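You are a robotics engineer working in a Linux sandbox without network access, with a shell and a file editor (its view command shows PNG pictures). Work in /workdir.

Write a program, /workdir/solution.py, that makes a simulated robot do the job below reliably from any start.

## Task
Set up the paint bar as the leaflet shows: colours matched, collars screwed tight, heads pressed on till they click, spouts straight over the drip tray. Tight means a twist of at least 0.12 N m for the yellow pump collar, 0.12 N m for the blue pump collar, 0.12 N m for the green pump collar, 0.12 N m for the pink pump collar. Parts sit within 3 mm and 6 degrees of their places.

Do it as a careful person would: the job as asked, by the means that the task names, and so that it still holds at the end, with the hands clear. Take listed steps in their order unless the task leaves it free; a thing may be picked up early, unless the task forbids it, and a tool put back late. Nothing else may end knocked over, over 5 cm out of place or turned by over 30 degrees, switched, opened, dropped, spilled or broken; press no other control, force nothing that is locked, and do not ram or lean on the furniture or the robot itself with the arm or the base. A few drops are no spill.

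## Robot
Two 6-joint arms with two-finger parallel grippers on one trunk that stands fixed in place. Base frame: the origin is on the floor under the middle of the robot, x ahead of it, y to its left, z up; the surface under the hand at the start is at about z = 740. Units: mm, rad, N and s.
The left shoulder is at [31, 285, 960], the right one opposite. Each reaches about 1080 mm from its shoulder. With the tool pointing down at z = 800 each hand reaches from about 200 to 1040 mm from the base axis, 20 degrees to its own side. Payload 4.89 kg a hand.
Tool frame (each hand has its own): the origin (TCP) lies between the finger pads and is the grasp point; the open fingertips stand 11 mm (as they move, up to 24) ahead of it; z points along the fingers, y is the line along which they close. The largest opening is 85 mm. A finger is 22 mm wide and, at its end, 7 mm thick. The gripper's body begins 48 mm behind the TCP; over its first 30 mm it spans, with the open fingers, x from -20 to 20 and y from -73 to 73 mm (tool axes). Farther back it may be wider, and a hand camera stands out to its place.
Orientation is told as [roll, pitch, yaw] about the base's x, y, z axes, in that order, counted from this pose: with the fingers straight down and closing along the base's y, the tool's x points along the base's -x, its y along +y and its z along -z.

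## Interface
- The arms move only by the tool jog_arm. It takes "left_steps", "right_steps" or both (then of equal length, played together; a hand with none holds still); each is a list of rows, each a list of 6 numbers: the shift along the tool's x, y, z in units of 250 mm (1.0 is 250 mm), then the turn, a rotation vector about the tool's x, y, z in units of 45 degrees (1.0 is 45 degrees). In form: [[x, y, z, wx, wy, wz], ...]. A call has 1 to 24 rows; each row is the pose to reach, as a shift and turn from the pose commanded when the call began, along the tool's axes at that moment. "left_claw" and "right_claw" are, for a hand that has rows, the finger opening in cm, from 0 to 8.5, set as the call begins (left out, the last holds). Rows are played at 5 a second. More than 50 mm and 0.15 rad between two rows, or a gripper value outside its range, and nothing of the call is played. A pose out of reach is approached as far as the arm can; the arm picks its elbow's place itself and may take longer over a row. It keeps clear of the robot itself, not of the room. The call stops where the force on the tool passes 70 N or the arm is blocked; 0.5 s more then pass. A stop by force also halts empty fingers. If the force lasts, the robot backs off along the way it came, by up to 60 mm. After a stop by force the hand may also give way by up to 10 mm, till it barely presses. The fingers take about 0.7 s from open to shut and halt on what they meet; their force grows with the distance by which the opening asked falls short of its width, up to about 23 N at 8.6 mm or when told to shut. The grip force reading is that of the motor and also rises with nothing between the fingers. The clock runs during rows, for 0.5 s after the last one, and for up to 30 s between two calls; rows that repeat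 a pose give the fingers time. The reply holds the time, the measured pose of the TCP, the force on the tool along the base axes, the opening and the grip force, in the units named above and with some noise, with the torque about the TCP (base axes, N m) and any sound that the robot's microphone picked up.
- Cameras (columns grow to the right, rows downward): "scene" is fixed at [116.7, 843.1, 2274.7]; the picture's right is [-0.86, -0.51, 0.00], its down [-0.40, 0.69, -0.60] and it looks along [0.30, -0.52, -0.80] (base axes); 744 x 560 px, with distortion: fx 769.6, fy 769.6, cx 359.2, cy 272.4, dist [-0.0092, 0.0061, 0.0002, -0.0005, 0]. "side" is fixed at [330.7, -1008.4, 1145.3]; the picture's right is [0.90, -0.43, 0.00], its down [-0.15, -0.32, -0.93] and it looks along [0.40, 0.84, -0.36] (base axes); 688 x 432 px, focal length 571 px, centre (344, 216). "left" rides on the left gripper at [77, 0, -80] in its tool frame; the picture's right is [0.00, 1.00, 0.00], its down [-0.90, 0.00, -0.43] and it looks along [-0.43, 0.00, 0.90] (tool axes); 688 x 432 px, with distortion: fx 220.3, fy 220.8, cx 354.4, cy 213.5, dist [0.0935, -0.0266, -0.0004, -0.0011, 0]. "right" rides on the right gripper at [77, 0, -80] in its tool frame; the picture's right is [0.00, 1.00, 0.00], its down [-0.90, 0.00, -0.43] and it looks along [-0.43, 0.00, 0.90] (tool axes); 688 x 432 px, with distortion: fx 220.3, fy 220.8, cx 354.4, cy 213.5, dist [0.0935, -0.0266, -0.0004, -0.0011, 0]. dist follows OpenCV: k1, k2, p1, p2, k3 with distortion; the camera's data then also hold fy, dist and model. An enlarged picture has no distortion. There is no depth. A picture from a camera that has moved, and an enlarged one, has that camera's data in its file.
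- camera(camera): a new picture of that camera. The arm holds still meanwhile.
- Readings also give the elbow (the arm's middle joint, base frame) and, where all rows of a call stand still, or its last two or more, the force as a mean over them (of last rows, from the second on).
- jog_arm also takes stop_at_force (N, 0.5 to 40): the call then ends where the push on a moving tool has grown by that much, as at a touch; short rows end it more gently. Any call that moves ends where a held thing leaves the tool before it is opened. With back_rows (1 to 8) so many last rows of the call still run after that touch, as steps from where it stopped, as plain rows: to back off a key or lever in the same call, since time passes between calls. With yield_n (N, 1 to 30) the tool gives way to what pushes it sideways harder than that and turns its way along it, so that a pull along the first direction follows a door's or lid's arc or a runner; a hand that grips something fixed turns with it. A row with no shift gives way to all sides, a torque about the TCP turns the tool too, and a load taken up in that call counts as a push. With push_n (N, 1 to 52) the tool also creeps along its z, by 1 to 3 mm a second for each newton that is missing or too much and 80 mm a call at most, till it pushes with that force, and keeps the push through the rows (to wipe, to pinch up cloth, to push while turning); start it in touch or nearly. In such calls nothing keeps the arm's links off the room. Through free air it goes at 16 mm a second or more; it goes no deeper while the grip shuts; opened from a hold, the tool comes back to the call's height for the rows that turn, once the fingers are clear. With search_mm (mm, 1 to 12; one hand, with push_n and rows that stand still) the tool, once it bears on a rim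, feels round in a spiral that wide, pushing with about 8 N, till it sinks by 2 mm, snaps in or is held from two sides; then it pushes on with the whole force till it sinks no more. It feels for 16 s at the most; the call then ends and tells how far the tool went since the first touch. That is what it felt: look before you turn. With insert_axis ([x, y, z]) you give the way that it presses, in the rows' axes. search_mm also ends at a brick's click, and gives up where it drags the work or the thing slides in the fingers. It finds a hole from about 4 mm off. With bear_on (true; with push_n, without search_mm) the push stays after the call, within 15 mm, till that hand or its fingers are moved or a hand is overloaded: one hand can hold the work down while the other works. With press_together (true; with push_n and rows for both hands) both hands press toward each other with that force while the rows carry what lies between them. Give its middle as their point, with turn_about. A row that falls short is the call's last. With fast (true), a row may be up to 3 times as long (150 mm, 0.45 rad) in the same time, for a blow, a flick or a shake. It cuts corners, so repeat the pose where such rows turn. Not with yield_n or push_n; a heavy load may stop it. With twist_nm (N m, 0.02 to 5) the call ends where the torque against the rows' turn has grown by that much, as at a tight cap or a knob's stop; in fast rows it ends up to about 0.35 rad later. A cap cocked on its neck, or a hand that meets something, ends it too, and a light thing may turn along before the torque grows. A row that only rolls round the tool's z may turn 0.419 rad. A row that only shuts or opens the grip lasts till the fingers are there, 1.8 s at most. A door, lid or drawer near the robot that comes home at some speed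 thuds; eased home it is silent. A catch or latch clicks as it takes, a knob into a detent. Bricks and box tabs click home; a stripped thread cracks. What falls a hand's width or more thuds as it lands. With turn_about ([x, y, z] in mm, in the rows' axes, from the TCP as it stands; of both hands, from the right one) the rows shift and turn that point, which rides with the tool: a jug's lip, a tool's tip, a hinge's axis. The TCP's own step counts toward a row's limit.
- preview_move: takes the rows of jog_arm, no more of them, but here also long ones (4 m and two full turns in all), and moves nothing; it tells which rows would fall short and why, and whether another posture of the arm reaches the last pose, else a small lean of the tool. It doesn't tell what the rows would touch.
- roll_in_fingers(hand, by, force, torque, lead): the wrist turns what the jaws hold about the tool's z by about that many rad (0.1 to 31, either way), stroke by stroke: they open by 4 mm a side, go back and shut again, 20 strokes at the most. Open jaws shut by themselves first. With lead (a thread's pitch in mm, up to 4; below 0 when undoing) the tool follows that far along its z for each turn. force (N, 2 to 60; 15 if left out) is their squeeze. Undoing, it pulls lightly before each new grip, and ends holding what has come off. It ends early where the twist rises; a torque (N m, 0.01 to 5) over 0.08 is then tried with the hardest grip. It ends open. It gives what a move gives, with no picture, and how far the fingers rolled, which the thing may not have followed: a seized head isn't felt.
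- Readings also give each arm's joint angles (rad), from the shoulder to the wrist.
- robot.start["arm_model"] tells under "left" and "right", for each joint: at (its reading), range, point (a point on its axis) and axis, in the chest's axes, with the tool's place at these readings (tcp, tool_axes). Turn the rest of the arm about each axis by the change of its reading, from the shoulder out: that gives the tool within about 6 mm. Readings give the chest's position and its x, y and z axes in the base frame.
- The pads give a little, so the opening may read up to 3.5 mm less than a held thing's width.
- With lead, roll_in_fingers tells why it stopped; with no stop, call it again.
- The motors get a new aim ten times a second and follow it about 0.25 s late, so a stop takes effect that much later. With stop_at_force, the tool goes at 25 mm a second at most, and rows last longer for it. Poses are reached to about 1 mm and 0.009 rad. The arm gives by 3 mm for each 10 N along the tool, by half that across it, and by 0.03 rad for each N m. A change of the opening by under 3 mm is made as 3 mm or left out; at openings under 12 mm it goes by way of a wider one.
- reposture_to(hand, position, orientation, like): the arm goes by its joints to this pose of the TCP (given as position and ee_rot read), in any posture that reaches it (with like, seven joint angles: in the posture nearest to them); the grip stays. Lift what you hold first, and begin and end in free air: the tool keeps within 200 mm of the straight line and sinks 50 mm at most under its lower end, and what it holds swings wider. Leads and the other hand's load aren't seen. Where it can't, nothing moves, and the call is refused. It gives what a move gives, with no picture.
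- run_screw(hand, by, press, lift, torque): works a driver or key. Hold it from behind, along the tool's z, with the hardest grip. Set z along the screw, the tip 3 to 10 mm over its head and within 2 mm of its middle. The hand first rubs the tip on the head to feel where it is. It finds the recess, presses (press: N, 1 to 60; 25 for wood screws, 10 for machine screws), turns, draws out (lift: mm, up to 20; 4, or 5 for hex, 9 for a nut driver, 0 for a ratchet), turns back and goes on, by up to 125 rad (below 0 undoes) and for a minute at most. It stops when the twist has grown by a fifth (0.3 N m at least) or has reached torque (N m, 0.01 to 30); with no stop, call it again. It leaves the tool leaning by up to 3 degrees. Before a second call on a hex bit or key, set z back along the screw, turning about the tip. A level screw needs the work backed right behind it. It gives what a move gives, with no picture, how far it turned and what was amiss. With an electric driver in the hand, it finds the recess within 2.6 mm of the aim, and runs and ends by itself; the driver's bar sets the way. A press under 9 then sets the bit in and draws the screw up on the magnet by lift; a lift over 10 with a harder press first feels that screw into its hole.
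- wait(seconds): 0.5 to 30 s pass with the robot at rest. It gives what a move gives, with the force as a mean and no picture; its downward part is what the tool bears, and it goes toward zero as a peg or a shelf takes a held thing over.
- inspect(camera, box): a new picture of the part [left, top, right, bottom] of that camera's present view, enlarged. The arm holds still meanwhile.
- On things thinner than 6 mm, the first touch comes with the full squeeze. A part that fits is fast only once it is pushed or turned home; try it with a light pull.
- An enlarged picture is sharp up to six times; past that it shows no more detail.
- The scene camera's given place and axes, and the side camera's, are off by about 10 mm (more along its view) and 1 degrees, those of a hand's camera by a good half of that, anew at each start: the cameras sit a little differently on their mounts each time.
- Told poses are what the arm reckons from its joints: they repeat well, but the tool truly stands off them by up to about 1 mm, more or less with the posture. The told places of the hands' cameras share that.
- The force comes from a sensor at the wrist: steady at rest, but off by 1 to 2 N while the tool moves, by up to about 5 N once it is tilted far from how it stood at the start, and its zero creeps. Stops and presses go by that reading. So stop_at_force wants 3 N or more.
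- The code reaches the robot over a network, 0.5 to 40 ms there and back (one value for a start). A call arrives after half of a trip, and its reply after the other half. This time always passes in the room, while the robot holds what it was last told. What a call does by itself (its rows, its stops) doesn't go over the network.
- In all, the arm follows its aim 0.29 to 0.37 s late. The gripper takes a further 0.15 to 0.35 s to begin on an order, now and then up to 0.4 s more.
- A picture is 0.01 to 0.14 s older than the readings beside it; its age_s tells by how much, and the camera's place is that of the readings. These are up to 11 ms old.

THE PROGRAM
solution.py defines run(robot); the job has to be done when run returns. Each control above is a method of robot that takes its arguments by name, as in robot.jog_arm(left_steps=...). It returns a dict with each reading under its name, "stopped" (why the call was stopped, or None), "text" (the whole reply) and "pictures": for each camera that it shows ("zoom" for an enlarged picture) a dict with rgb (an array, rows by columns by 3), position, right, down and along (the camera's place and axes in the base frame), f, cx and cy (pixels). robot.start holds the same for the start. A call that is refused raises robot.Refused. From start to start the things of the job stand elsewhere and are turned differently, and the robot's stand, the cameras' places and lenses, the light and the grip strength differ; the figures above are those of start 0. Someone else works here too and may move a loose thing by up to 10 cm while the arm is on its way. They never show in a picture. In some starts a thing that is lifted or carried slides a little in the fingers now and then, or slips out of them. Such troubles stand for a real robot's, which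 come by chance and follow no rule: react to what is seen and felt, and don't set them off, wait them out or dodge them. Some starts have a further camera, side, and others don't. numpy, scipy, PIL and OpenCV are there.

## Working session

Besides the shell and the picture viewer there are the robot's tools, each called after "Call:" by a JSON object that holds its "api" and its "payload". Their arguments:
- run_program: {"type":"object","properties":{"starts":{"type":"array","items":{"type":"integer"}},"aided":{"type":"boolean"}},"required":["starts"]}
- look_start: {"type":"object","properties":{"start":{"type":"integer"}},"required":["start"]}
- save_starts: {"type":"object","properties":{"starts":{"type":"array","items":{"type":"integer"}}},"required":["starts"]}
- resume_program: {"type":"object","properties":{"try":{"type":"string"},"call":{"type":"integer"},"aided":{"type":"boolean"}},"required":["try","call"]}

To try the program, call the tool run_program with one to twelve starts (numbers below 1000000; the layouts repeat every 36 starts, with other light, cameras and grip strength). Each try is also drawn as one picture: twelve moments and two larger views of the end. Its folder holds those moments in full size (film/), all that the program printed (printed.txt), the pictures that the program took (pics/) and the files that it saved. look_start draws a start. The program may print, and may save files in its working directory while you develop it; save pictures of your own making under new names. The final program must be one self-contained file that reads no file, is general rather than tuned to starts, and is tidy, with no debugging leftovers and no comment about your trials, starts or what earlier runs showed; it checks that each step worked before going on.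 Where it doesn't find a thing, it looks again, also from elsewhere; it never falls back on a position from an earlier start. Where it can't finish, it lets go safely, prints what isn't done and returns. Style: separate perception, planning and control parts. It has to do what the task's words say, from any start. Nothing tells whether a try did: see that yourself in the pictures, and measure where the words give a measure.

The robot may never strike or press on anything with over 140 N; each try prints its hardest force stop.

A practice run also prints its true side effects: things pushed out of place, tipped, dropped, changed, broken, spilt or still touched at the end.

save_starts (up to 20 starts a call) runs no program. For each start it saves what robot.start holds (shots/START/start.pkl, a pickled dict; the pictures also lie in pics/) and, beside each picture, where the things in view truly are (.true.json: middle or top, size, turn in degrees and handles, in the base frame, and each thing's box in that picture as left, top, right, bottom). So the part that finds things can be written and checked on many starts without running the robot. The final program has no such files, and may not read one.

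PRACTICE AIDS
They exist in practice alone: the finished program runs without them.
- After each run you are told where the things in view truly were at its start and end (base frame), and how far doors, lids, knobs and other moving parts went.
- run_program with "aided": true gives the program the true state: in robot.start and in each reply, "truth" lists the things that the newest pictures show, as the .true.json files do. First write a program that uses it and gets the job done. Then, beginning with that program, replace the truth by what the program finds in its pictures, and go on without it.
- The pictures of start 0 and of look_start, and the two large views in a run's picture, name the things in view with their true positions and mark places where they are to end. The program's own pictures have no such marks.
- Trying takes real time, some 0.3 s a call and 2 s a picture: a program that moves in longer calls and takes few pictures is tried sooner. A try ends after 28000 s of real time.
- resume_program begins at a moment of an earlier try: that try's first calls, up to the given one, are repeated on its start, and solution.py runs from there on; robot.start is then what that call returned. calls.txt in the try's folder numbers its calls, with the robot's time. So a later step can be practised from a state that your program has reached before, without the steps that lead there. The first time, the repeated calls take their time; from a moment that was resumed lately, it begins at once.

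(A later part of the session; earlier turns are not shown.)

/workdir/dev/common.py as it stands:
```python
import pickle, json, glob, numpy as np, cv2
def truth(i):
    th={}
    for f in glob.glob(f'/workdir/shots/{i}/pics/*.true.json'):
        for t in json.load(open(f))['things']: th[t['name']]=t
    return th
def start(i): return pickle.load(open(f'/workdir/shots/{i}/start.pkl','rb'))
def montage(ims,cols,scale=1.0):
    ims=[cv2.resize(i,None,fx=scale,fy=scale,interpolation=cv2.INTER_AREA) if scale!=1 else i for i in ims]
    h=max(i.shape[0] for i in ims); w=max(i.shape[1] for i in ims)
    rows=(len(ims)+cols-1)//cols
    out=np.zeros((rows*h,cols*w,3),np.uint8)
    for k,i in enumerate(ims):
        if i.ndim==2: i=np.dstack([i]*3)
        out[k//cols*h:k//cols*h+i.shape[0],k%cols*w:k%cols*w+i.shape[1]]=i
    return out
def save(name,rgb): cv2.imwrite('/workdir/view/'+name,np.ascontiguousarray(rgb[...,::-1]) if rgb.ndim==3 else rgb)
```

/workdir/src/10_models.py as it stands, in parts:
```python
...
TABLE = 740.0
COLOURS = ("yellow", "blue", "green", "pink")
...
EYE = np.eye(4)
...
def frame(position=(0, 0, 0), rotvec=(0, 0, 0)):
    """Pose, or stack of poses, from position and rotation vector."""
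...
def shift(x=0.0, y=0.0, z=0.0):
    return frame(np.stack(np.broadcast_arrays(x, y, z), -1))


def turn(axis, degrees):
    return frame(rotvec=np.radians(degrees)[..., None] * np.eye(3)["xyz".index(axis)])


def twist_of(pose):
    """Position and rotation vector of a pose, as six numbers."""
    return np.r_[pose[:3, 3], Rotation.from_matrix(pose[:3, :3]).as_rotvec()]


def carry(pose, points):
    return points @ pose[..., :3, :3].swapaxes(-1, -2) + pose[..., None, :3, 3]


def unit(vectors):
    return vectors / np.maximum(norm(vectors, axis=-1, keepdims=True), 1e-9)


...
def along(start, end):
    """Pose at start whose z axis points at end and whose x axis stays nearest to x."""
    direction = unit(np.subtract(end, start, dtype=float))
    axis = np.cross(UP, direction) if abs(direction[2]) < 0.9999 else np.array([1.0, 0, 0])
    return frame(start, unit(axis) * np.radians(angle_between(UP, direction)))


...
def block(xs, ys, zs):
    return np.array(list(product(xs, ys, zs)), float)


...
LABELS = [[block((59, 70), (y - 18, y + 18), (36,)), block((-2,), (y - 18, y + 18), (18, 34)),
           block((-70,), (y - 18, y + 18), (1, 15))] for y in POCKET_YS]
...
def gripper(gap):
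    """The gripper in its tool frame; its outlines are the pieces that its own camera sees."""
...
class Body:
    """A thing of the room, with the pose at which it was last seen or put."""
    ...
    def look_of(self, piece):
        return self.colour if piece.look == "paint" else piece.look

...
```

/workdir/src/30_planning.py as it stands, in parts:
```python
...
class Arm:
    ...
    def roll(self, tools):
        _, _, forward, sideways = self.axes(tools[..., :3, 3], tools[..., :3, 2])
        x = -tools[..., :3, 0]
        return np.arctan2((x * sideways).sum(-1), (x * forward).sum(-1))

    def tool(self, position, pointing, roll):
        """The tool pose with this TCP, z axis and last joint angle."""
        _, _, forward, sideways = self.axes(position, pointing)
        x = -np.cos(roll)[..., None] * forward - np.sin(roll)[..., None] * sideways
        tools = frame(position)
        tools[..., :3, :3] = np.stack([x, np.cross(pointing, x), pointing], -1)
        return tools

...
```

Call:
{"api": "run_program", "payload": {"starts": [4,14,22,27,31,33], "aided": true}}

```text
start 4: the program ran to its end; ended at 47 s after 28 calls; force stops 0; side effects: none; picture: runs/008_start4/film.png
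truly, at the start (base frame, mm): drip tray middle [802.0, 278.0, 750.0], turned -3.0 degrees; square yellow bottle middle [828.0, 451.0, 789.0], turned -105.0 degrees; square blue bottle middle [785.0, 368.0, 789.0], turned 179.0 degrees; square green bottle middle [611.0, 389.0, 789.0], turned 58.0 degrees; square pink bottle middle [919.0, 391.0, 789.0], turned 102.0 degrees; yellow pump collar middle [1015.0, -449.0, 756.0], turned 150.0 degrees; yellow pump head middle [725.0, -268.0, 750.0], turned 130.0 degrees; blue pump collar middle [903.0, -236.0, 764.0], turned 100.0 degrees; blue pump head middle [746.0, -399.0, 750.0], turned 134.0 degrees; green pump collar middle [884.0, -418.0, 756.0], turned -12.0 degrees; green pump head middle [961.0, -20.0, 750.0], turned -130.0 degrees; pink pump collar middle [890.0, -340.0, 756.0], turned -139.0 degrees; pink pump head middle [972.0, -142.0, 750.0], turned -85.0 degrees; paint bar stand middle [809.0, 60.0, 758.0], turned -90.0 degrees
truly, at the end (base frame, mm): drip tray middle [802.0, 278.0, 750.0], turned -3.0 degrees; square yellow bottle middle [828.0, 451.0, 789.0], turned -105.0 degrees; square blue bottle middle [785.0, 368.0, 789.0], turned 179.0 degrees; square green bottle middle [611.0, 389.0, 789.0], turned 58.0 degrees; square pink bottle middle [919.0, 391.0, 789.0], turned 102.0 degrees; yellow pump collar middle [1015.0, -449.0, 756.0], turned 150.0 degrees; yellow pump head middle [725.0, -268.0, 750.0], turned 130.0 degrees; blue pump collar middle [903.0, -236.0, 764.0], turned 100.0 degrees; blue pump head middle [746.0, -399.0, 750.0], turned 134.0 degrees; green pump collar middle [884.0, -418.0, 756.0], turned -12.0 degrees; green pump head middle [961.0, -20.0, 750.0], turned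 -130.0 degrees; pink pump collar middle [890.0, -340.0, 756.0], turned -139.0 degrees; pink pump head middle [972.0, -142.0, 750.0], turned -85.0 degrees; pump holder middle [949.0, -306.0, 780.0], turned -90.0 degrees
wall 1898 62 sim 47.0 ['stopped', 'text', 'taken', 'truth', 'pictures']

start 14: the program ran to its end; ended at 47 s after 28 calls; force stops 0; side effects: none; picture: runs/008_start14/film.png
truly, at the start (base frame, mm): drip tray middle [868.0, 233.0, 750.0], turned -1.0 degrees; square yellow bottle middle [615.0, 341.0, 789.0], turned -158.0 degrees; square blue bottle middle [759.0, 491.0, 789.0], turned -152.0 degrees; square green bottle middle [637.0, 134.0, 789.0], turned 120.0 degrees; square pink bottle middle [864.0, 317.0, 789.0], turned -2.0 degrees; yellow pump collar middle [896.0, -212.0, 756.0], turned -163.0 degrees; yellow pump head middle [559.0, -479.0, 750.0], turned -75.0 degrees; blue pump collar middle [906.0, -57.0, 756.0], turned 102.0 degrees; blue pump head middle [678.0, -274.0, 750.0], turned 171.0 degrees; green pump collar middle [860.0, -344.0, 765.0], turned 146.0 degrees; green pump head middle [582.0, -141.0, 750.0], turned -76.0 degrees; pink pump collar middle [874.0, -385.0, 756.0], turned 147.0 degrees; pink pump head middle [604.0, -279.0, 750.0], turned 159.0 degrees; pump holder middle [831.0, -354.0, 780.0], turned -96.0 degrees; paint bar stand middle [759.0, 10.0, 758.0], turned -90.0 degrees
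truly, at the end (base frame, mm): drip tray middle [868.0, 233.0, 750.0], turned -1.0 degrees; square yellow bottle middle [615.0, 341.0, 789.0], turned -158.0 degrees; square blue bottle middle [759.0, 491.0, 789.0], turned -152.0 degrees; square green bottle middle [637.0, 134.0, 789.0], turned 120.0 degrees; square pink bottle middle [864.0, 317.0, 789.0], turned -2.0 degrees; yellow pump collar middle [896.0, -212.0, 756.0], turned -163.0 degrees; yellow pump head middle [559.0, -479.0, 750.0], turned -75.0 degrees; blue pump collar middle [906.0, -57.0, 756.0], turned 102.0 degrees; blue pump head middle [678.0, -274.0, 750.0], turned 171.0 degrees; green pump collar middle [860.0, -344.0, 765.0], turned 146.0 degrees; green pump head middle [582.0, -141.0, 750.0], turned -76.0 degrees; pink pump collar middle [874.0, -385.0, 756.0], turned 147.0 degrees; pink pump head middle [604.0, -279.0, 750.0], turned 159.0 degrees; pump holder middle [831.0, -354.0, 780.0], turned -96.0 degrees
wall 1900 62 sim 46.7 ['stopped', 'text', 'taken', 'truth', 'pictures']

start 22: the program ran to its end; ended at 48 s after 28 calls; force stops 0; side effects: none; picture: runs/008_start22/film.png
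truly, at the start (base frame, mm): drip tray middle [772.0, 293.0, 750.0], turned -2.0 degrees; square yellow bottle middle [596.0, 561.0, 789.0], turned -146.0 degrees; square blue bottle middle [725.0, 503.0, 789.0], turned -17.0 degrees; square green bottle middle [669.0, 387.0, 789.0], turned 79.0 degrees; square pink bottle middle [871.0, 424.0, 789.0], turned 156.0 degrees; yellow pump collar middle [673.0, -343.0, 756.0], turned 158.0 degrees; yellow pump head middle [844.0, -48.0, 750.0], turned -101.0 degrees; blue pump collar middle [799.0, -359.0, 764.0], turned -102.0 degrees; blue pump head middle [686.0, -450.0, 750.0], turned 6.0 degrees; green pump collar middle [526.0, -226.0, 756.0], turned 142.0 degrees; green pump head middle [574.0, -175.0, 750.0], turned 41.0 degrees; pink pump collar middle [842.0, -222.0, 756.0], turned 58.0 degrees; pink pump head middle [541.0, 6.0, 750.0], turned -95.0 degrees; pump holder middle [770.0, -276.0, 780.0], turned -91.0 degrees; paint bar stand middle [709.0, 60.0, 758.0], turned -90.0 degrees
truly, at the end (base frame, mm): drip tray middle [772.0, 293.0, 750.0], turned -2.0 degrees; square yellow bottle middle [596.0, 561.0, 789.0], turned -146.0 degrees; square blue bottle middle [725.0, 503.0, 789.0], turned -17.0 degrees; square green bottle middle [669.0, 387.0, 789.0], turned 79.0 degrees; square pink bottle middle [871.0, 424.0, 789.0], turned 156.0 degrees; yellow pump collar middle [673.0, -343.0, 756.0], turned 158.0 degrees; yellow pump head middle [844.0, -48.0, 750.0], turned -101.0 degrees; blue pump collar middle [799.0, -359.0, 764.0], turned -102.0 degrees; blue pump head middle [686.0, -450.0, 750.0], turned 6.0 degrees; green pump collar middle [526.0, -226.0, 756.0], turned 142.0 degrees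; green pump head middle [574.0, -175.0, 750.0], turned 41.0 degrees; pink pump collar middle [842.0, -222.0, 756.0], turned 58.0 degrees; pink pump head middle [541.0, 6.0, 750.0], turned -95.0 degrees; pump holder middle [770.0, -276.0, 780.0], turned -91.0 degrees
wall 1900 65 sim 47.6 ['stopped', 'text', 'taken', 'truth', 'pictures']

start 27: the program ran to its end; ended at 47 s after 28 calls; force stops 0; side effects: none; picture: runs/008_start27/film.png
truly, at the start (base frame, mm): drip tray middle [747.0, 122.0, 750.0], turned -4.0 degrees; square yellow bottle middle [885.0, 234.0, 789.0], turned -53.0 degrees; square blue bottle middle [662.0, 436.0, 789.0], turned 147.0 degrees; square green bottle middle [544.0, 193.0, 789.0], turned -160.0 degrees; square pink bottle middle [627.0, 303.0, 789.0], turned 81.0 degrees; yellow pump collar middle [492.0, -362.0, 756.0], turned -164.0 degrees; yellow pump head middle [579.0, -226.0, 750.0], turned -177.0 degrees; blue pump collar middle [849.0, -195.0, 756.0], turned -23.0 degrees; blue pump head middle [623.0, -517.0, 750.0], turned -94.0 degrees; green pump collar middle [515.0, -471.0, 756.0], turned 15.0 degrees; green pump head middle [867.0, -120.0, 750.0], turned -82.0 degrees; pink pump collar middle [837.0, -458.0, 764.0], turned -114.0 degrees; pink pump head middle [612.0, -402.0, 750.0], turned -53.0 degrees; paint bar stand middle [709.0, -90.0, 758.0], turned -90.0 degrees; pump holder middle [799.0, -425.0, 780.0], turned -90.0 degrees
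truly, at the end (base frame, mm): drip tray middle [747.0, 122.0, 750.0], turned -4.0 degrees; square yellow bottle middle [885.0, 234.0, 789.0], turned -53.0 degrees; square blue bottle middle [662.0, 436.0, 789.0], turned 147.0 degrees; square green bottle middle [544.0, 193.0, 789.0], turned -160.0 degrees; square pink bottle middle [627.0, 303.0, 789.0], turned 81.0 degrees; yellow pump collar middle [492.0, -362.0, 756.0], turned -164.0 degrees; yellow pump head middle [579.0, -226.0, 750.0], turned -177.0 degrees; blue pump collar middle [849.0, -195.0, 756.0], turned -23.0 degrees; blue pump head middle [623.0, -517.0, 750.0], turned -94.0 degrees; green pump collar middle [515.0, -471.0, 756.0], turned 15.0 degrees; green pump head middle [867.0, -120.0, 750.0], turned -82.0 degrees; pink pump collar middle [837.0, -458.0, 764.0], turned -114.0 degrees; pink pump head middle [612.0, -402.0, 750.0], turned -53.0 degrees; pump holder middle [799.0, -425.0, 780.0], turned -90.0 degrees; paint bar stand middle [709.0, -90.0, 758.0], turned -90.0 degrees
wall 1942 49 sim 46.6 ['stopped', 'text', 'taken', 'truth', 'pictures']

start 31: the program crashed; ended at 0 s after 0 calls; force stops 0; side effects: none; picture: runs/008_start31/film.png
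truly, at the start (base frame, mm): drip tray middle [948.0, 247.0, 750.0], turned -9.0 degrees; square yellow bottle middle [674.0, 161.0, 789.0], turned -29.0 degrees; square blue bottle middle [790.0, 433.0, 789.0], turned 121.0 degrees; square green bottle middle [724.0, 278.0, 789.0], turned 30.0 degrees; square pink bottle middle [951.0, 373.0, 789.0], turned -103.0 degrees; yellow pump collar middle [724.0, -452.0, 756.0], turned 56.0 degrees; yellow pump head middle [732.0, -337.0, 750.0], turned 129.0 degrees; blue pump collar middle [913.0, -258.0, 803.0], turned 88.0 degrees; blue pump head middle [863.0, -540.0, 750.0], turned -179.0 degrees; green pump collar middle [737.0, -232.0, 756.0], turned 4.0 degrees; green pump head middle [704.0, -118.0, 750.0], turned -44.0 degrees; pink pump collar middle [930.0, -583.0, 756.0], turned 102.0 degrees; pink pump head middle [1023.0, -374.0, 750.0], turned 3.0 degrees; pump holder middle [949.0, -375.0, 780.0], turned -90.0 degrees
truly, at the end (base frame, mm): drip tray middle [948.0, 247.0, 750.0], turned -9.0 degrees; square yellow bottle middle [674.0, 161.0, 789.0], turned -29.0 degrees; square blue bottle middle [790.0, 433.0, 789.0], turned 121.0 degrees; square green bottle middle [724.0, 278.0, 789.0], turned 30.0 degrees; square pink bottle middle [951.0, 373.0, 789.0], turned -103.0 degrees; yellow pump collar middle [724.0, -452.0, 756.0], turned 56.0 degrees; yellow pump head middle [732.0, -337.0, 750.0], turned 129.0 degrees; blue pump collar middle [913.0, -258.0, 803.0], turned 88.0 degrees; blue pump head middle [863.0, -540.0, 750.0], turned -179.0 degrees; green pump collar middle [737.0, -232.0, 756.0], turned 4.0 degrees; green pump head middle [704.0, -118.0, 750.0], turned -44.0 degrees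; pink pump collar middle [930.0, -583.0, 756.0], turned 102.0 degrees; pink pump head middle [1023.0, -374.0, 750.0], turned 3.0 degrees; pump holder middle [949.0, -375.0, 780.0], turned -90.0 degrees
Traceback (most recent call last):
  File "solution.py", line 335, in run
    S=[t for t in robot.start['truth'] if 'paint bar stand' in t['name']][0]['centre']
      ~~~~~~~~~~~~~~~~~~~~~~~~~~~~~~~~~~~~~~~~~~~~~~~~~~~~~~~~~~~~~~~~~~~^^^
IndexError: list index out of range

start 33: the program crashed; ended at 0 s after 0 calls; force stops 0; side effects: none; picture: runs/008_start33/film.png
truly, at the start (base frame, mm): drip tray middle [809.0, 187.0, 750.0], turned 4.0 degrees; square yellow bottle middle [866.0, 333.0, 789.0], turned 126.0 degrees; square blue bottle middle [1098.0, 211.0, 789.0], turned 10.0 degrees; square green bottle middle [696.0, 285.0, 789.0], turned -73.0 degrees; square pink bottle middle [798.0, 490.0, 789.0], turned 177.0 degrees; yellow pump collar middle [743.0, -155.0, 756.0], turned 133.0 degrees; yellow pump head middle [719.0, 39.0, 750.0], turned -139.0 degrees; blue pump collar middle [1002.0, 49.0, 756.0], turned 34.0 degrees; blue pump head middle [839.0, -547.0, 750.0], turned 96.0 degrees; green pump collar middle [742.0, -475.0, 756.0], turned -59.0 degrees; green pump head middle [866.0, -270.0, 750.0], turned -171.0 degrees; pink pump collar middle [1025.0, -181.0, 756.0], turned 57.0 degrees; pink pump head middle [862.0, -384.0, 750.0], turned -138.0 degrees; pump holder middle [949.0, -375.0, 780.0], turned -90.0 degrees
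truly, at the end (base frame, mm): drip tray middle [809.0, 187.0, 750.0], turned 4.0 degrees; square yellow bottle middle [866.0, 333.0, 789.0], turned 126.0 degrees; square blue bottle middle [1098.0, 211.0, 789.0], turned 10.0 degrees; square green bottle middle [696.0, 285.0, 789.0], turned -73.0 degrees; square pink bottle middle [798.0, 490.0, 789.0], turned 177.0 degrees; yellow pump collar middle [743.0, -155.0, 756.0], turned 133.0 degrees; yellow pump head middle [719.0, 39.0, 750.0], turned -139.0 degrees; blue pump collar middle [1002.0, 49.0, 756.0], turned 34.0 degrees; blue pump head middle [839.0, -547.0, 750.0], turned 96.0 degrees; green pump collar middle [742.0, -475.0, 756.0], turned -59.0 degrees; green pump head middle [866.0, -270.0, 750.0], turned -171.0 degrees; pink pump collar middle [1025.0, -181.0, 756.0], turned 57.0 degrees; pink pump head middle [862.0, -384.0, 750.0], turned -138.0 degrees; pump holder middle [949.0, -375.0, 780.0], turned -90.0 degrees
Traceback (most recent call last):
  File "solution.py", line 335, in run
    S=[t for t in robot.start['truth'] if 'paint bar stand' in t['name']][0]['centre']
      ~~~~~~~~~~~~~~~~~~~~~~~~~~~~~~~~~~~~~~~~~~~~~~~~~~~~~~~~~~~~~~~~~~~^^^
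IndexError: list index out of range
```

```bash
ls /workdir/runs
```

```text
002_start0
004_start0
005_start0
006_start0
007_start0
008_start14
008_start22
008_start27
008_start31
008_start33
008_start4
```

```bash
cd /workdir
cd dev && python -c "
from common import *
L=pickle.load(open('../runs/008_start14/log.pkl','rb'))
save('a.png',montage([l['pic']['rgb'] for l in L[2:]],3,0.9))
print({k:v for k,v in L[4]['pic'].items() if k!='rgb'})
"
```

```text
{'position': array([ 769.2,  147.4, 1100.2]), 'right': array([ 1.    , -0.0024, -0.0043]), 'down': array([-4.000e-04, -9.037e-01,  4.283e-01]), 'along': array([-0.005 , -0.4283, -0.9036]), 'f': 220.3, 'cx': 354.4, 'cy': 213.5, 'fy': 220.8, 'dist': array([ 0.0935, -0.0266, -0.0004, -0.0011,  0.    ]), 'model': 'radial', 'age_s': 0.091}
```

View /workdir/view/a.png

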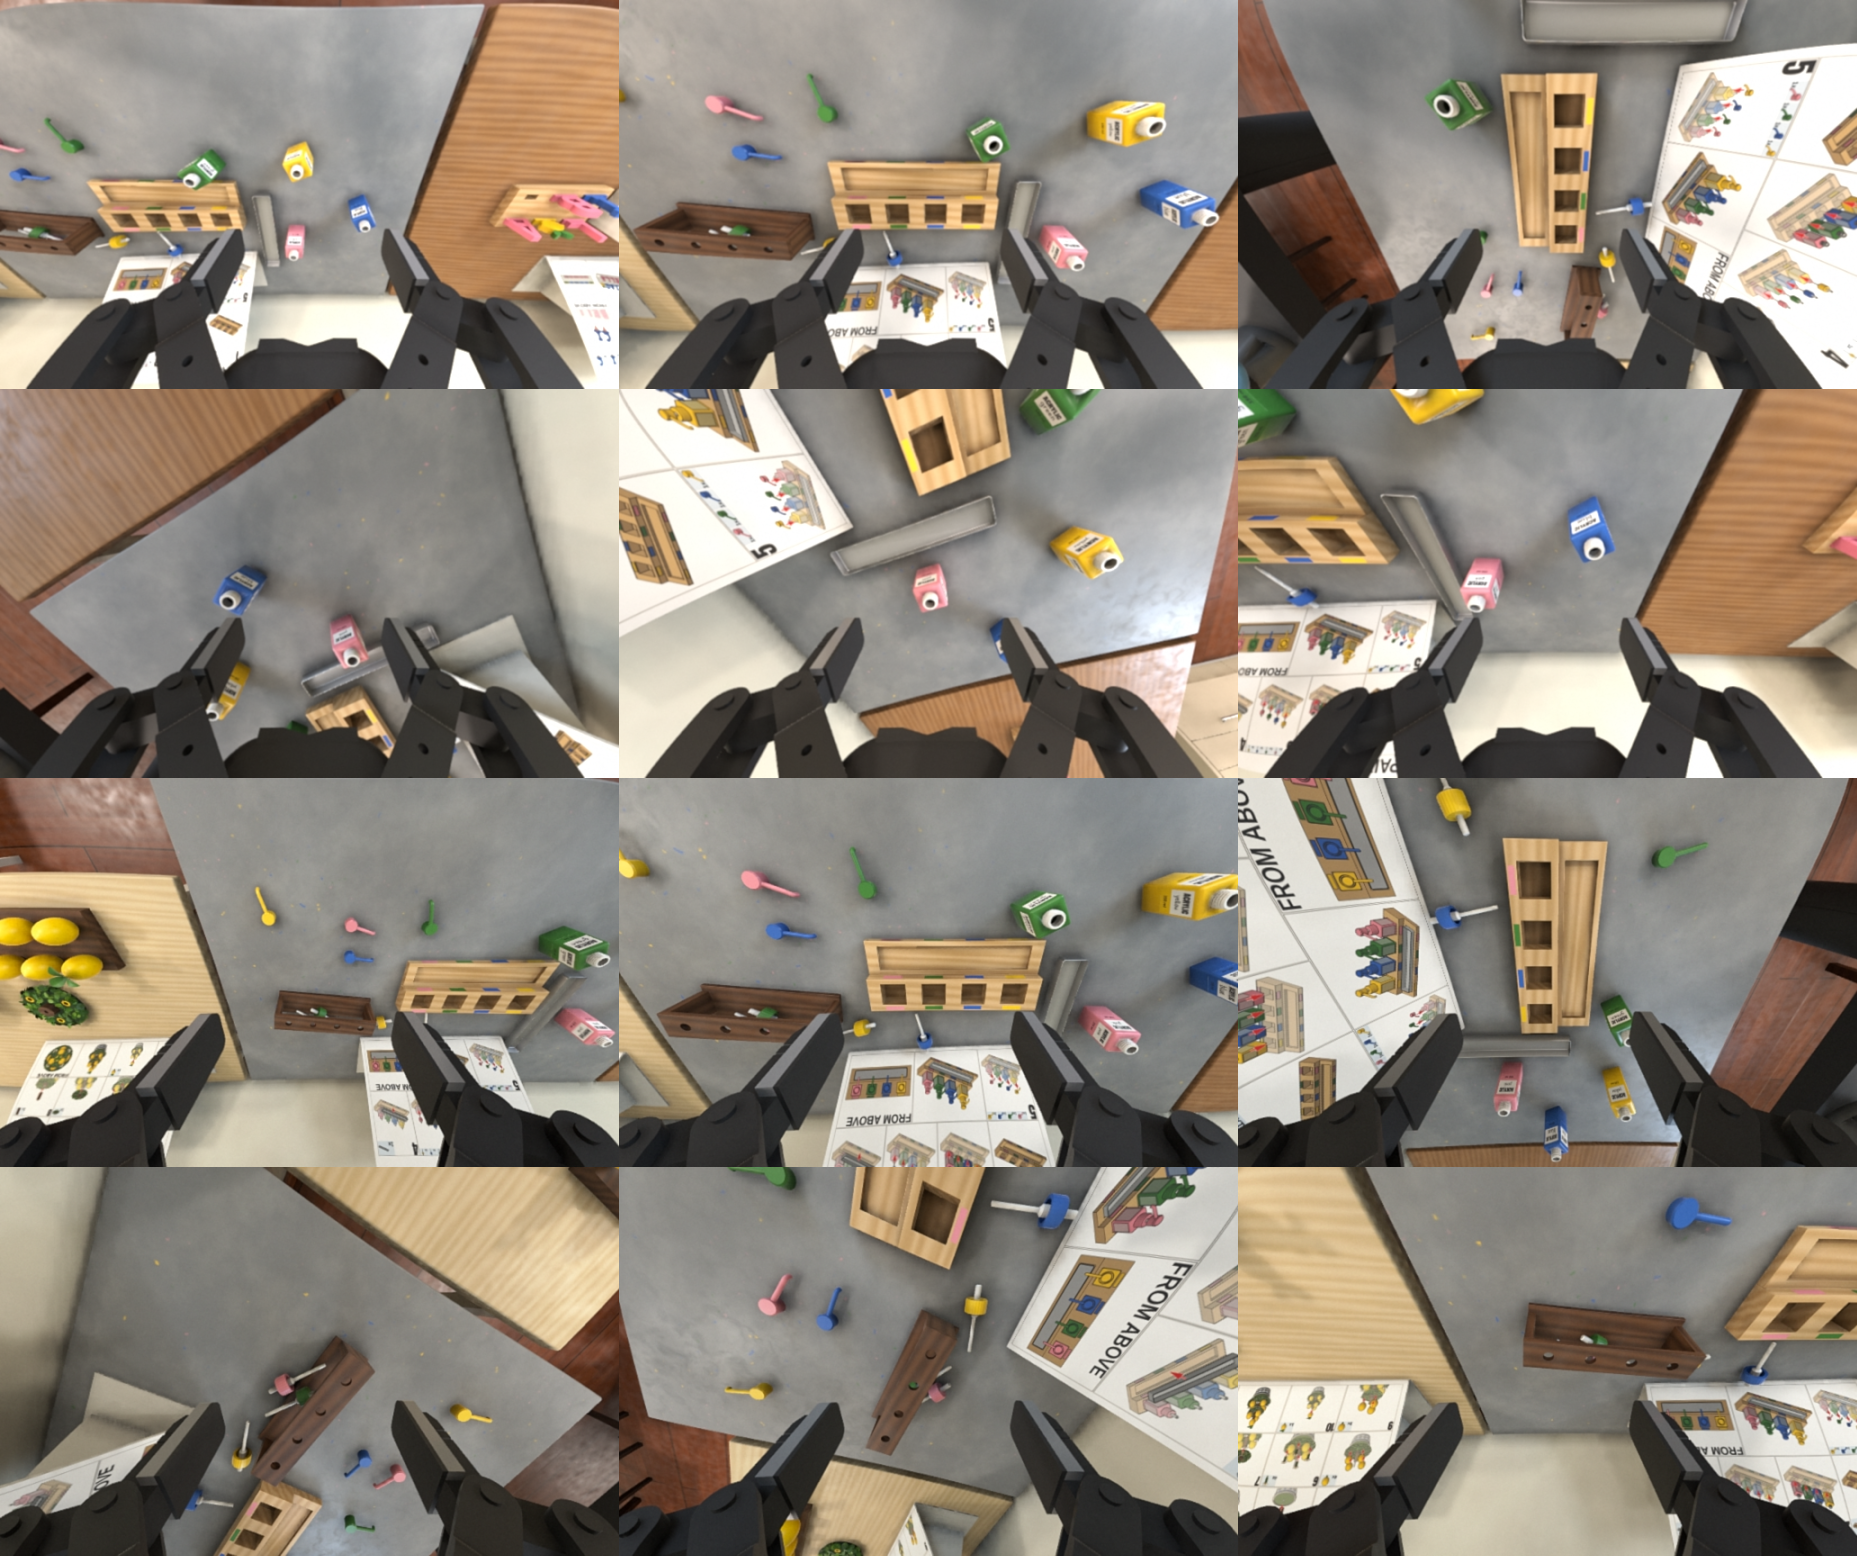

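```bash
cd /workdir/src && cat > 20_perception.py <<'EOF'


# ======================================================================================
# Perception: pictures, a coarse search by colour, and a fine fit of outlines to edges
# ======================================================================================

LOOKS = (None, "table", "white", "wood", "dark") + COLOURS
HUES = {"yellow": (39, 64, 0.56), "blue": (200, 245, 0.33), "green": (80, 160, 0.27),
        "pink": (-45, 11, 0.2), "wood": (20, 48, 0.24)}
TOLD_MOUNT = frame((77, 0, -80)) @ turn("y", -25.49) @ turn("z", 90)
FULL_VIEW = (688, 432)


class Camera:
    """What has been learnt about one hand's camera: its colour cast and its true mounting."""

    def __init__(self, picture):
        self.lens = {key: picture.get(key) for key in ("f", "fy", "cx", "cy", "dist")}
        self.size = picture["rgb"].shape[1::-1]
        self.correction = EYE
        pixels = picture["rgb"].reshape(-1, 3)[::7].astype(float)
        top = pixels.max(1)
        grey = np.median(pixels[(np.ptp(pixels, axis=1) < 0.3 * top) & (top > 60) & (top < 200)], 0)
        self.gains = (grey.mean() / grey).astype(np.float32)

    def box_round(self, tool, points):
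        """The part of the picture, in its proportions, in which these points show."""
        local = carry(inv(tool @ TOLD_MOUNT @ self.correction), points)
        flat = np.clip(local[:, :2] / np.maximum(local[:, 2:], 20), -1.6, 1.6)
        k1, k2 = (0, 0) if self.lens["dist"] is None else self.lens["dist"][:2]
        square = np.minimum((flat ** 2).sum(1, keepdims=True), 2.5)
        pixels = flat * (1 + k1 * square + k2 * square ** 2) * self.lens["f"]
        pixels = np.clip(pixels + (self.lens["cx"], self.lens["cy"]), 0, self.size)
        size = np.array(self.size) * np.clip((np.ptp(pixels, axis=0) / self.size).max(), 0.2, 1)
        corner = np.clip((pixels.min(0) + pixels.max(0) - size) / 2, 0, self.size - size)
        return [int(v) for v in np.r_[corner, corner + size]]


class View:
    """One picture of a hand's camera, without distortion, with its pixels sorted by look."""

    def __init__(self, camera, picture, tool, gap):
        self.camera, self.tool, self.fingers = camera, tool, gripper(round(gap))
        self.f = picture["f"]
        self.matrix = np.array([[self.f, 0, picture["cx"]], [0, self.f, picture["cy"]], [0, 0, 1]])
        rgb = picture["rgb"]
        if picture.get("dist") is not None:
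            lens = self.matrix.copy()
            lens[1, 1] = picture["fy"]
            rgb = cv2.undistort(rgb, lens, np.array(picture["dist"]), None, self.matrix)
        left, _, right = np.linalg.svd(np.c_[picture["right"], picture["down"], picture["along"]])
        self.told = frame(picture["position"])
        self.told[:3, :3] = left @ right
        self.rgb = rgb
        self.zoom = self.f / camera.lens["f"]
        self.open = (cv2.erode(rgb.max(2), np.ones((5, 5))) > 0) & ~self.covered(
            [carry(tool, piece.corners) for piece in self.fingers.outlines], 2)
        self.looks = self.sort_pixels()

    @property
    def pose(self):
        return self.told @ self.camera.correction

    def project(self, points):
        """Pixels and depths of points."""
        local = carry(inv(self.pose), points)
        return local @ self.matrix[:2].T / np.maximum(local[..., 2:], 1), local[..., 2]

    def covered(self, clouds, margin):
        """Mask of the pixels within margin of the outlines of these convex point sets."""
        mask = np.zeros(self.rgb.shape[:2], np.uint8)
        for cloud in clouds:
            pixels, depths = self.project(cloud)
            if depths.max() > 10:
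                hull = cv2.convexHull(np.clip(pixels, -20000, 20000).round().astype(np.int32))
                cv2.fillConvexPoly(mask, hull, 1)
        return cv2.dilate(mask, np.ones((2 * int(margin) + 1,) * 2, np.uint8)) > 0

    def sort_pixels(self):
        balanced = cv2.GaussianBlur(self.rgb.astype(np.float32), (0, 0), 0.6) * self.camera.gains / 255
        hue, saturation, value = cv2.split(cv2.cvtColor(balanced, cv2.COLOR_RGB2HSV))
        hue = np.where(hue > 290, hue - 360, hue)
        grey = (saturation < 0.2) & (value > 0.17)
        level = np.median(value[grey & self.open]) if (grey & self.open).mean() > 0.05 else 0.5
        width = 2 * int(7 * self.zoom) + 1
        ground = cv2.morphologyEx(value, cv2.MORPH_OPEN, np.ones((width, width), np.uint8))
        brown = (hue > 5) & (hue < 38) & (saturation > 0.22) & (value > 0.07)
        masks = {"table": grey & self.open,
                 "white": (saturation < 0.22) & (value > 0.4) & (value > 0.8 * level)
                 & ((value > 1.3 * ground) | (value > min(1.45 * level, 0.8)))}
        for look in ("wood",) + COLOURS:
            low, high, least = HUES[look]
            masks[look] = (hue > low) & (hue < high) & (saturation > least) & (value > 0.12)
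        masks["pink"] &= value > 0.62 * level
        masks["dark"] = brown & (value < 0.9 * level) & (hue < 29) & ~masks["pink"]
        looks = np.zeros(value.shape, np.uint8)
        for look, mask in masks.items():
            looks[mask] = LOOKS.index(look)
        return looks

    def evidence(self, look, known):
        """Per pixel: +1 where this look shows and no known thing explains it, less on bare table."""
        clouds = []
        for body in known:
            if body.kind == "stand" and look in COLOURS:
                clouds += [carry(body.pose, patch) for patches in LABELS for patch in patches]
            elif (look in ("rim", body.colour) or body.kind == "leaflet"
                  or look == "white" and body.kind in ("bottle", "pump")
                  or look == "dark" and body.kind == "stand"):
                clouds += [carry(body.pose, piece.corners) for piece in body.shape.outlines]
        free = ~self.covered(clouds, 2 * self.zoom)
        bare = self.looks == LOOKS.index("table")
        if look == "rim":
            shade = np.log(cv2.GaussianBlur(self.rgb.mean(2, dtype=np.float32), (0, 0), self.zoom) + 20)
            slope = np.hypot(*np.gradient(shade)) * self.zoom
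            plain = cv2.dilate((self.looks > 2).astype(np.uint8), np.ones((3, 3), np.uint8)) == 0
            return ((np.clip(slope / 0.05, 0, 1.3) - 0.3) * (free & plain & self.open)).astype(np.float32)
        shows = (self.looks == LOOKS.index(look)) & free
        return shows - np.float32(0.5 if look == "white" else 1.5) * bare

    def warp(self, image, origin, step, counts, height):
        """The image as it falls on a grid in the level plane of origin at this height."""
        local = inv(self.pose) @ origin
        mapping = self.matrix @ np.c_[local[:3, :2] * step, local[:3, 3] + local[:3, 2] * height]
        flat = cv2.warpPerspective(image, mapping, counts, flags=cv2.INTER_LINEAR | cv2.WARP_INVERSE_MAP)
        depth = mapping[2, 0] * np.arange(counts[0]) + mapping[2, 1] * np.arange(counts[1])[:, None]
        return flat * (depth > 20 - mapping[2, 2])


def ring(radius, z, count=8):
    angles = np.arange(count) * 2 * np.pi / count
    return np.c_[radius * np.cos(angles), radius * np.sin(angles), np.full(count, z)]


def fence(half_x, half_y, z, count):
    ys, xs = np.linspace(-half_y, half_y, count), np.linspace(-half_x, half_x, 5)[1:-1]
    return np.r_[block((half_x, -half_x), ys, (z,)), block(xs, (half_y, -half_y), (z,))]


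# Points of each thing, in groups of (look, weight, points). The very first point is its anchor;
# a group of negative weight lies just outside the thing.
MARKS = {
    "stand": [("wood", 1, np.r_[[(-6, 0, 12)], fence(66, 161, 4, 7), block((2, 66), (-161, 0, 161), (32,))]),
              ("wood", -0.4, fence(86, 181, 4, 7))],
    "holder": [("dark", 1, np.r_[[(0, 0, 76)], fence(20, 121, 76, 7), fence(32, 121, 4, 7)]),
               ("dark", -0.4, fence(44, 141, 76, 7))],
    "leaflet": [("white", 1, np.r_[[(-88, 0, 16)], block((-88,), np.linspace(-202, 202, 12), (16,)),
                                   block((-59,), (-202, 202), (80,)), block((-29,), (-202, 202), (144,))]),
                ("white", -0.4, np.r_[block((-112,), np.linspace(-200, 200, 7), (0,)),
                                      block((-88,), (-226, 226), (16,)), block((-59,), (-226, 226), (80,))])],
    "bottle": [("paint", 1, np.r_[[(0, 0, 12)], block((-20, 20), (-20, 20), (4, 28, 56, 80)), ring(20, 4, 4)]),
               ("white", 0.15, ring(9, 96, 4))],
    "pump": [("paint", 1, np.r_[[(0, 0, 0)], ring(14, -7), ring(14, 7)]),
             ("white", 0.8, block((0,), (0,), (-76, -68, -60, -52, -44, -36, -28, 22, 27)))],
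    "head": [("paint", 1, np.r_[[(0, 0, 12)], ring(9.5, 4, 6), ring(9.5, 16, 6),
                                block(np.linspace(20, 54, 7), (0,), (14,))])],
    "tray": [("rim", 1, np.r_[[(23, 0, 20)], fence(23, 142, 20, 12)]), ("rim", -0.3, fence(36, 154, 0, 12))],
}


def search(body, views, known, origin, half_size, stances, step=4.0, keep=3):
    """The best few poses of body among the stances, slid about in the level plane of origin."""
    looks = [body.colour if look == "paint" else look for look, _, _ in MARKS[body.kind]]
    cells = [np.round(carry(stances, points) / step).astype(int) for _, _, points in MARKS[body.kind]]
    anchors, every = cells[0][:, 0], np.concatenate(cells, 1)
    pad = np.abs(every - anchors[:, None])[..., :2].max() + 1
    counts = tuple(int(v) for v in 2 * np.array(half_size) // step + 2 * pad)
    corner = origin @ shift(*(-step * (np.array(counts) // 2)))
    levels = np.unique(every[..., 2])
    volumes = {}
    for look in set(looks):
        images = [view.evidence(look, known) for view in views]
        volumes[look] = np.array([sum(view.warp(image, corner, step, counts, level * step)
                                      for view, image in zip(views, images)) for level in levels])
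    found = []
    for level in np.unique(anchors[:, 2]):
        inner = volumes[looks[0]][np.searchsorted(levels, level), pad:-pad, pad:-pad]
        best = np.argsort(-inner, axis=None)[:4000]
        rows, columns = np.unravel_index(best[inner.flat[best] > 0.3], inner.shape)
        seeds = (rows + pad) * counts[0] + columns + pad
        for k in np.flatnonzero(anchors[:, 2] == level) if len(seeds) else ():
            score = 0
            for look, (_, weight, _), group in zip(looks, MARKS[body.kind], cells):
                x, y = (group[k] - anchors[k])[:, :2].T
                offsets = (np.searchsorted(levels, group[k, :, 2]) * counts[1] + y) * counts[0] + x
                score = score + weight * volumes[look].ravel()[seeds[:, None] + offsets].mean(1)
            for i in np.argsort(-score)[:1]:
                slide = (np.array([columns[i], rows[i]]) + pad - anchors[k, :2]) * step
                found.append((score[i], slide, k))
    poses = []
    for score, slide, k in sorted(found, key=lambda entry: -entry[0]):
        pose = corner @ shift(*slide) @ stances[k]
        if score > 0 and all(mismatch(body, pose, other) > 25 for other in poses):
            poses.append(pose)
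            if len(poses) == keep:
                break
    return poses


SYMMETRIES = {"bottle": turn("z", np.arange(0, 360, 90)), "pump": turn("z", np.arange(0, 360, 15)),
              "tray": turn("z", [0, 180]), "holder": turn("z", [0, 180])}


def mismatch(body, first, second):
    """The largest distance between the same corners of body at two poses."""
    twins = carry(second @ SYMMETRIES.get(body.kind, EYE[None]), body.shape.box)
    return norm(twins - carry(first, body.shape.box), axis=-1).max(-1).min()


def hidden(eye, points, planes, margin):
    """Which points have one of these convex solids, grown by margin, between them and the eye."""
    near = planes[..., :3] @ eye + planes[..., 3] - margin
    far = np.tensordot(points, planes[..., :3], (1, 2)) + planes[..., 3] - margin
    crossing = near / np.where(near == far, 1e-9, near - far)
    enter = np.where(far <= near, crossing, 0).max(-1)
    leave = np.where(far > near, crossing, 1).min(-1)
    return (np.maximum(enter, 0) < np.minimum(leave, 1)).any(-1)


Trace = namedtuple("Trace", "points pixels normals depths looks")


def trace(view, body, others, with_rims):
    """Points of the body's outline that this view should show, with their outward normals."""
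    shape, eye = body.shape, carry(inv(body.pose), view.pose[:3, 3])[0]
    parts = [(piece.corners, piece) for piece in shape.outlines]
    parts += [(rim, None) for rim in shape.rims if with_rims and eye[2] > rim[0, 2] + 20]
    points, tangents, looks = [], [], []
    for corners, piece in parts:
        local = carry(inv(along(eye, corners.mean(0))), corners)
        flat = (local[:, :2] / np.maximum(local[:, 2:], 5)).astype(np.float32)
        loop = corners[cv2.convexHull(flat, returnPoints=False)[:, 0]]
        sides = np.roll(loop, -1, 0) - loop
        ends = np.cumsum(norm(sides, axis=1))
        pitch = max(3 * norm(corners.mean(0) - eye) / view.f, ends[-1] / 160)
        stations = np.arange(pitch / 2, ends[-1], pitch)
        k = np.searchsorted(ends, stations)
        spots = loop[k] + sides[k] - unit(sides[k]) * (ends[k] - stations)[:, None]
        own = [solid.planes for solid in shape.solids if solid is not piece and solid.look]
        seen = ~hidden(eye, spots, np.array(own), -0.3 if piece is None else 0.3) if own else k >= 0
        look = body.look_of(piece) if piece else None
        points.append(spots[seen])
        tangents.append(unit(sides[k])[seen])
        looks += [0 if look == "white" else LOOKS.index(look)] * seen.sum()
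    points, tangents, looks = np.concatenate(points), np.concatenate(tangents), np.array(looks, int)
    world = carry(body.pose, points)
    pixels, depths = view.project(world)
    ahead = unit(view.project(carry(body.pose, points + 0.1 * tangents))[0] - pixels)
    seen = (depths > 20) & ((pixels > 5) & (pixels < np.array(view.rgb.shape[1::-1]) - 6)).all(1)
    shades = [(view.tool, view.fingers.planes[:len(view.fingers.outlines)], view.fingers)]
    for pose, planes, solid in shades + [(other.pose, other.shape.planes, other.shape) for other in others]:
        local, source = carry(inv(pose), world[seen]), carry(inv(pose), view.pose[:3, 3])[0]
        near = ~((np.maximum(local, source) < solid.low - 2) | (np.minimum(local, source) > solid.high + 2)).any(1)
        if near.any():
            seen[np.flatnonzero(seen)[near]] = ~hidden(source, local[near], planes, 1.0)
    normals = np.c_[ahead[:, 1], -ahead[:, 0]]
    return Trace(points[seen], pixels[seen], normals[seen], depths[seen], looks[seen])


def find_edges(view, line, radius):
    """How far out along each normal the picture has a fitting edge, in pixels; NaN for none."""
    reach = np.maximum(radius * view.f / line.depths, 1.5)
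    steps = np.arange(-np.ceil(reach.max()) - 4, np.ceil(reach.max()) + 4.1, 0.5)
    spots = (line.pixels[:, None] + line.normals[:, None] * steps[:, None]).astype(np.float32)
    sideways = (line.normals[:, None, ::-1] * (1, -1)).astype(np.float32)
    profile = sum(cv2.remap(view.rgb, spots + k * sideways, None, cv2.INTER_LINEAR, None,
                            cv2.BORDER_REPLICATE).astype(np.float32) for k in (-1, 0, 1)) / 3
    slope = 2 * norm(gaussian_filter1d(profile, 1.6, axis=1, order=1), axis=2)
    alike = cv2.remap(view.looks, spots, None, cv2.INTER_NEAREST) == line.looks[:, None]
    inside = np.any([np.roll(alike, k, 1) for k in (2, 4, 6)], 0)
    outside = np.any([np.roll(~alike, -k, 1) for k in (2, 4, 6)], 0)
    fitting = ((inside & outside) | (line.looks[:, None] == 0)) & (np.abs(steps) <= reach[:, None])
    fitting &= (slope >= np.roll(slope, 1, 1)) & (slope > np.roll(slope, -1, 1)) & (slope > 2.5)
    k = np.argmax(fitting * np.sqrt(slope) * np.exp(-0.5 * (steps / reach[:, None]) ** 2), 1)
    rows = np.arange(len(k))
    before, peak, after = slope[rows, k - 1], slope[rows, k], slope[rows, k + 1]
    offsets = steps[k] + 0.25 * (before - after) / np.minimum(before - 2 * peak + after, -1e-6)
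    return np.where(fitting[rows, k], offsets, np.nan)


# How far a body may be from its present pose: three shifts and three turns, along the given axes.
Slack = namedtuple("Slack", "body spread axes", defaults=(EYE,))
RESTING = (10, 10, 0.3, 0.002, 0.002, 0.2)
UNSETTLED = (6, 6, 3, 0.15, 0.15, 0.15)
MOUNTING = (4, 4, 7, 0.012, 0.012, 0.012)


def fit(slacks, views, scenery, radii=(5, 3, 2, 1.2), camera=None):
    """Moves the bodies, and the camera's mounting if one is given, till outlines lie on edges."""
    bodies = [slack.body for slack in slacks]
    present = bodies + [other for other in scenery if other.name not in [b.name for b in bodies]]
    priors = [body.pose for body in bodies]
    size = 6 * len(bodies) + 6
    for radius in radii:
        matches = []
        for view, (i, body) in product(views, enumerate(bodies)):
            line = trace(view, body, [other for other in present if other is not body], radius <= 3)
            if len(line.points):
                offsets = find_edges(view, line, radius)
                good = ~np.isnan(offsets)
                matches.append((view, i, line.points[good], line.normals[good],
                                (line.pixels + line.normals * offsets[:, None])[good]))
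        for _ in range(4):
            rows, errors = [], []
            for view, i, points, normals, targets in matches:
                world, eye = carry(bodies[i].pose, points), view.pose
                pixels, depths = view.project(world)
                error = ((pixels - targets) * normals).sum(1)
                slope = np.c_[normals * view.f, -((pixels - view.matrix[:2, 2]) * normals).sum(1)]
                slope /= depths[:, None]
                pull, row = slope @ eye[:3, :3].T, np.zeros((len(error), size))
                row[:, 6 * i:6 * i + 6] = np.c_[pull, np.cross(world - bodies[i].pose[:3, 3], pull)]
                if view.camera is camera:
                    row[:, -6:] = -np.c_[slope, np.cross(carry(inv(eye), world), slope)]
                weight = 1 / np.hypot(1, error / np.maximum(0.3 * radius * view.f / depths, 0.5))
                rows.append(row * weight[:, None])
                errors.append(error * weight)
            for i, (body, spread, axes) in enumerate(slacks):
                row = np.zeros((6, size))
                row[:, 6 * i:6 * i + 6] = np.kron(np.eye(2), axes[:3, :3].T) / np.array(spread)[:, None]
                moved = np.r_[body.pose[:3, 3] - priors[i][:3, 3], twist_of(body.pose @ inv(priors[i]))[3:]]
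                rows.append(row)
                errors.append(row[:, 6 * i:6 * i + 6] @ moved)
            rows.append(np.c_[np.zeros((6, size - 6)), np.diag(1 / np.array(MOUNTING))])
            errors.append(twist_of(camera.correction if camera else EYE) / MOUNTING)
            rows, errors = np.concatenate(rows), np.concatenate(errors)
            change = -np.linalg.solve(rows.T @ rows, rows.T @ errors).reshape(-1, 2, 3)
            for body, (move, rotvec) in zip(bodies, change):
                centre = body.pose[:3, 3]
                body.pose = frame(centre + move, rotvec) @ frame(-centre) @ body.pose
            if camera:
                camera.correction = camera.correction @ frame(*change[-1])


def agreement(body, views, scenery):
    """The share of the body's outline, as far as it should show, that lies on edges."""
    others = [other for other in scenery if other.name != body.name]
    hits, length = 0.0, 0.0
    for view in views:
        line = trace(view, body, others, True)
        if len(line.points):
            offsets = np.abs(find_edges(view, line, 2.5))
            hits += (offsets < np.maximum(0.9 * view.f / line.depths, 1.0)).sum()
            length += len(offsets)
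    return hits / (length + 10)
EOF
cat > ../dev/lib.py <<'EOF'
import sys,time; sys.path.insert(0,'/workdir/dev')
from common import *
for _f in sorted(glob.glob('/workdir/src/[0-9]*.py')): exec(compile(open(_f).read(),_f,'exec'))
np.set_printoptions(precision=2,suppress=True,linewidth=170)
PAL=np.array([(0,0,0),(110,110,110),(255,255,255),(200,150,90),(90,40,20),(255,230,0),(30,80,255),(0,180,0),(255,110,180)],np.uint8)
def true_body(t):
    n=t['name']; c=np.array(t['centre'],float); yaw=t['yaw']; col=next((k for k in COLOURS if k in n),None)
    if 'holder' in n: return Body('holder',None,shift(c[0],c[1],TABLE)@turn('z',yaw+90))
    if 'stand' in n: return Body('stand',None,shift(c[0],c[1],TABLE)@turn('z',yaw+90))
    if 'tray' in n: return Body('tray',None,shift(c[0],c[1],c[2]-10)@turn('z',yaw+90))
    if 'bottle' in n: return Body('bottle',col,shift(*c)@turn('z',yaw)@turn('x',t['tilt'])@shift(z=-49.3))
    if 'collar' in n: return Body('pump',col,shift(*c)@turn('z',yaw)@turn('x',t['tilt'])@shift(z=25))
    if 'head' in n: return Body('head',col,shift(*c)@turn('z',yaw-90)@shift(-23.5,0,-10.2))
    if 'leaf' in n or 'card' in n: return Body('leaflet',None,shift(c[0],c[1],TABLE)@turn('z',yaw+90))
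def true_bodies(things):
    return {b.name:b for b in map(true_body,things) if b}
def load_views(path):
    L=pickle.load(open(path,'rb')); cams={}; V=[]; th={}
    for l in L:
        if l['hand'] not in cams: cams[l['hand']]=Camera(l['pic'])
        v=View(cams[l['hand']],l['pic'],l['tool'],l.get('gap',85)); v.hand=l['hand']; V.append(v)
        th.update({t['name']:t for t in l.get('truth') or []})
    return V,cams,th
def overlay(view,bodies,scenery=None,scale=1):
    im=cv2.resize(view.rgb,None,fx=scale,fy=scale,interpolation=cv2.INTER_CUBIC)
    for b in bodies:
        line=trace(view,b,[o for o in (scenery or bodies) if o.name!=b.name],True)
        if not len(line.points): continue
        off=find_edges(view,line,2.5)
        for p,o,d in zip(line.pixels,off,line.depths):
            c=(0,0,255) if np.isnan(o) else (0,255,0) if abs(o)<max(1,.9*view.f/d) else (255,0,0)
            x,y=((p+.5)*scale-.5).round().astype(int); im[y:y+1+(scale>1),x:x+1+(scale>1)]=c
    return im
EOF
cd ../dev && cat > /tmp/t2.py <<'EOF'
exec(open('/workdir/dev/lib.py').read())
ims=[]
for s,ks in((14,(3,6,11)),(4,(4,9,11)),(22,(3,8,12)),(27,(6,9,11))):
    t=time.time(); V,cams,th=load_views(f'/workdir/runs/008_start{s}/log.pkl'); print(time.time()-t,[c.gains for c in cams.values()])
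    ims+=[PAL[V[k].looks] for k in ks]
print(V[3].told-V[3].tool@TOLD_MOUNT)
save('a.png',montage(ims,3,0.8))
EOF
python /tmp/t2.py
```

```text
0.29576706886291504 [array([0.98, 1.  , 1.03], dtype=float32), array([0.98, 0.99, 1.03], dtype=float32)]
0.28781914710998535 [array([0.99, 0.99, 1.03], dtype=float32), array([0.98, 0.99, 1.03], dtype=float32)]
0.3073310852050781 [array([1.02, 0.99, 0.98], dtype=float32), array([0.99, 0.99, 1.02], dtype=float32)]
0.2877492904663086 [array([0.98, 0.99, 1.04], dtype=float32), array([0.95, 0.98, 1.07], dtype=float32)]
[[ 0.   -0.    0.    0.5 ]
 [ 0.   -0.   -0.    0.06]
 [-0.    0.    0.    0.5 ]
 [ 0.    0.    0.    0.  ]]
```

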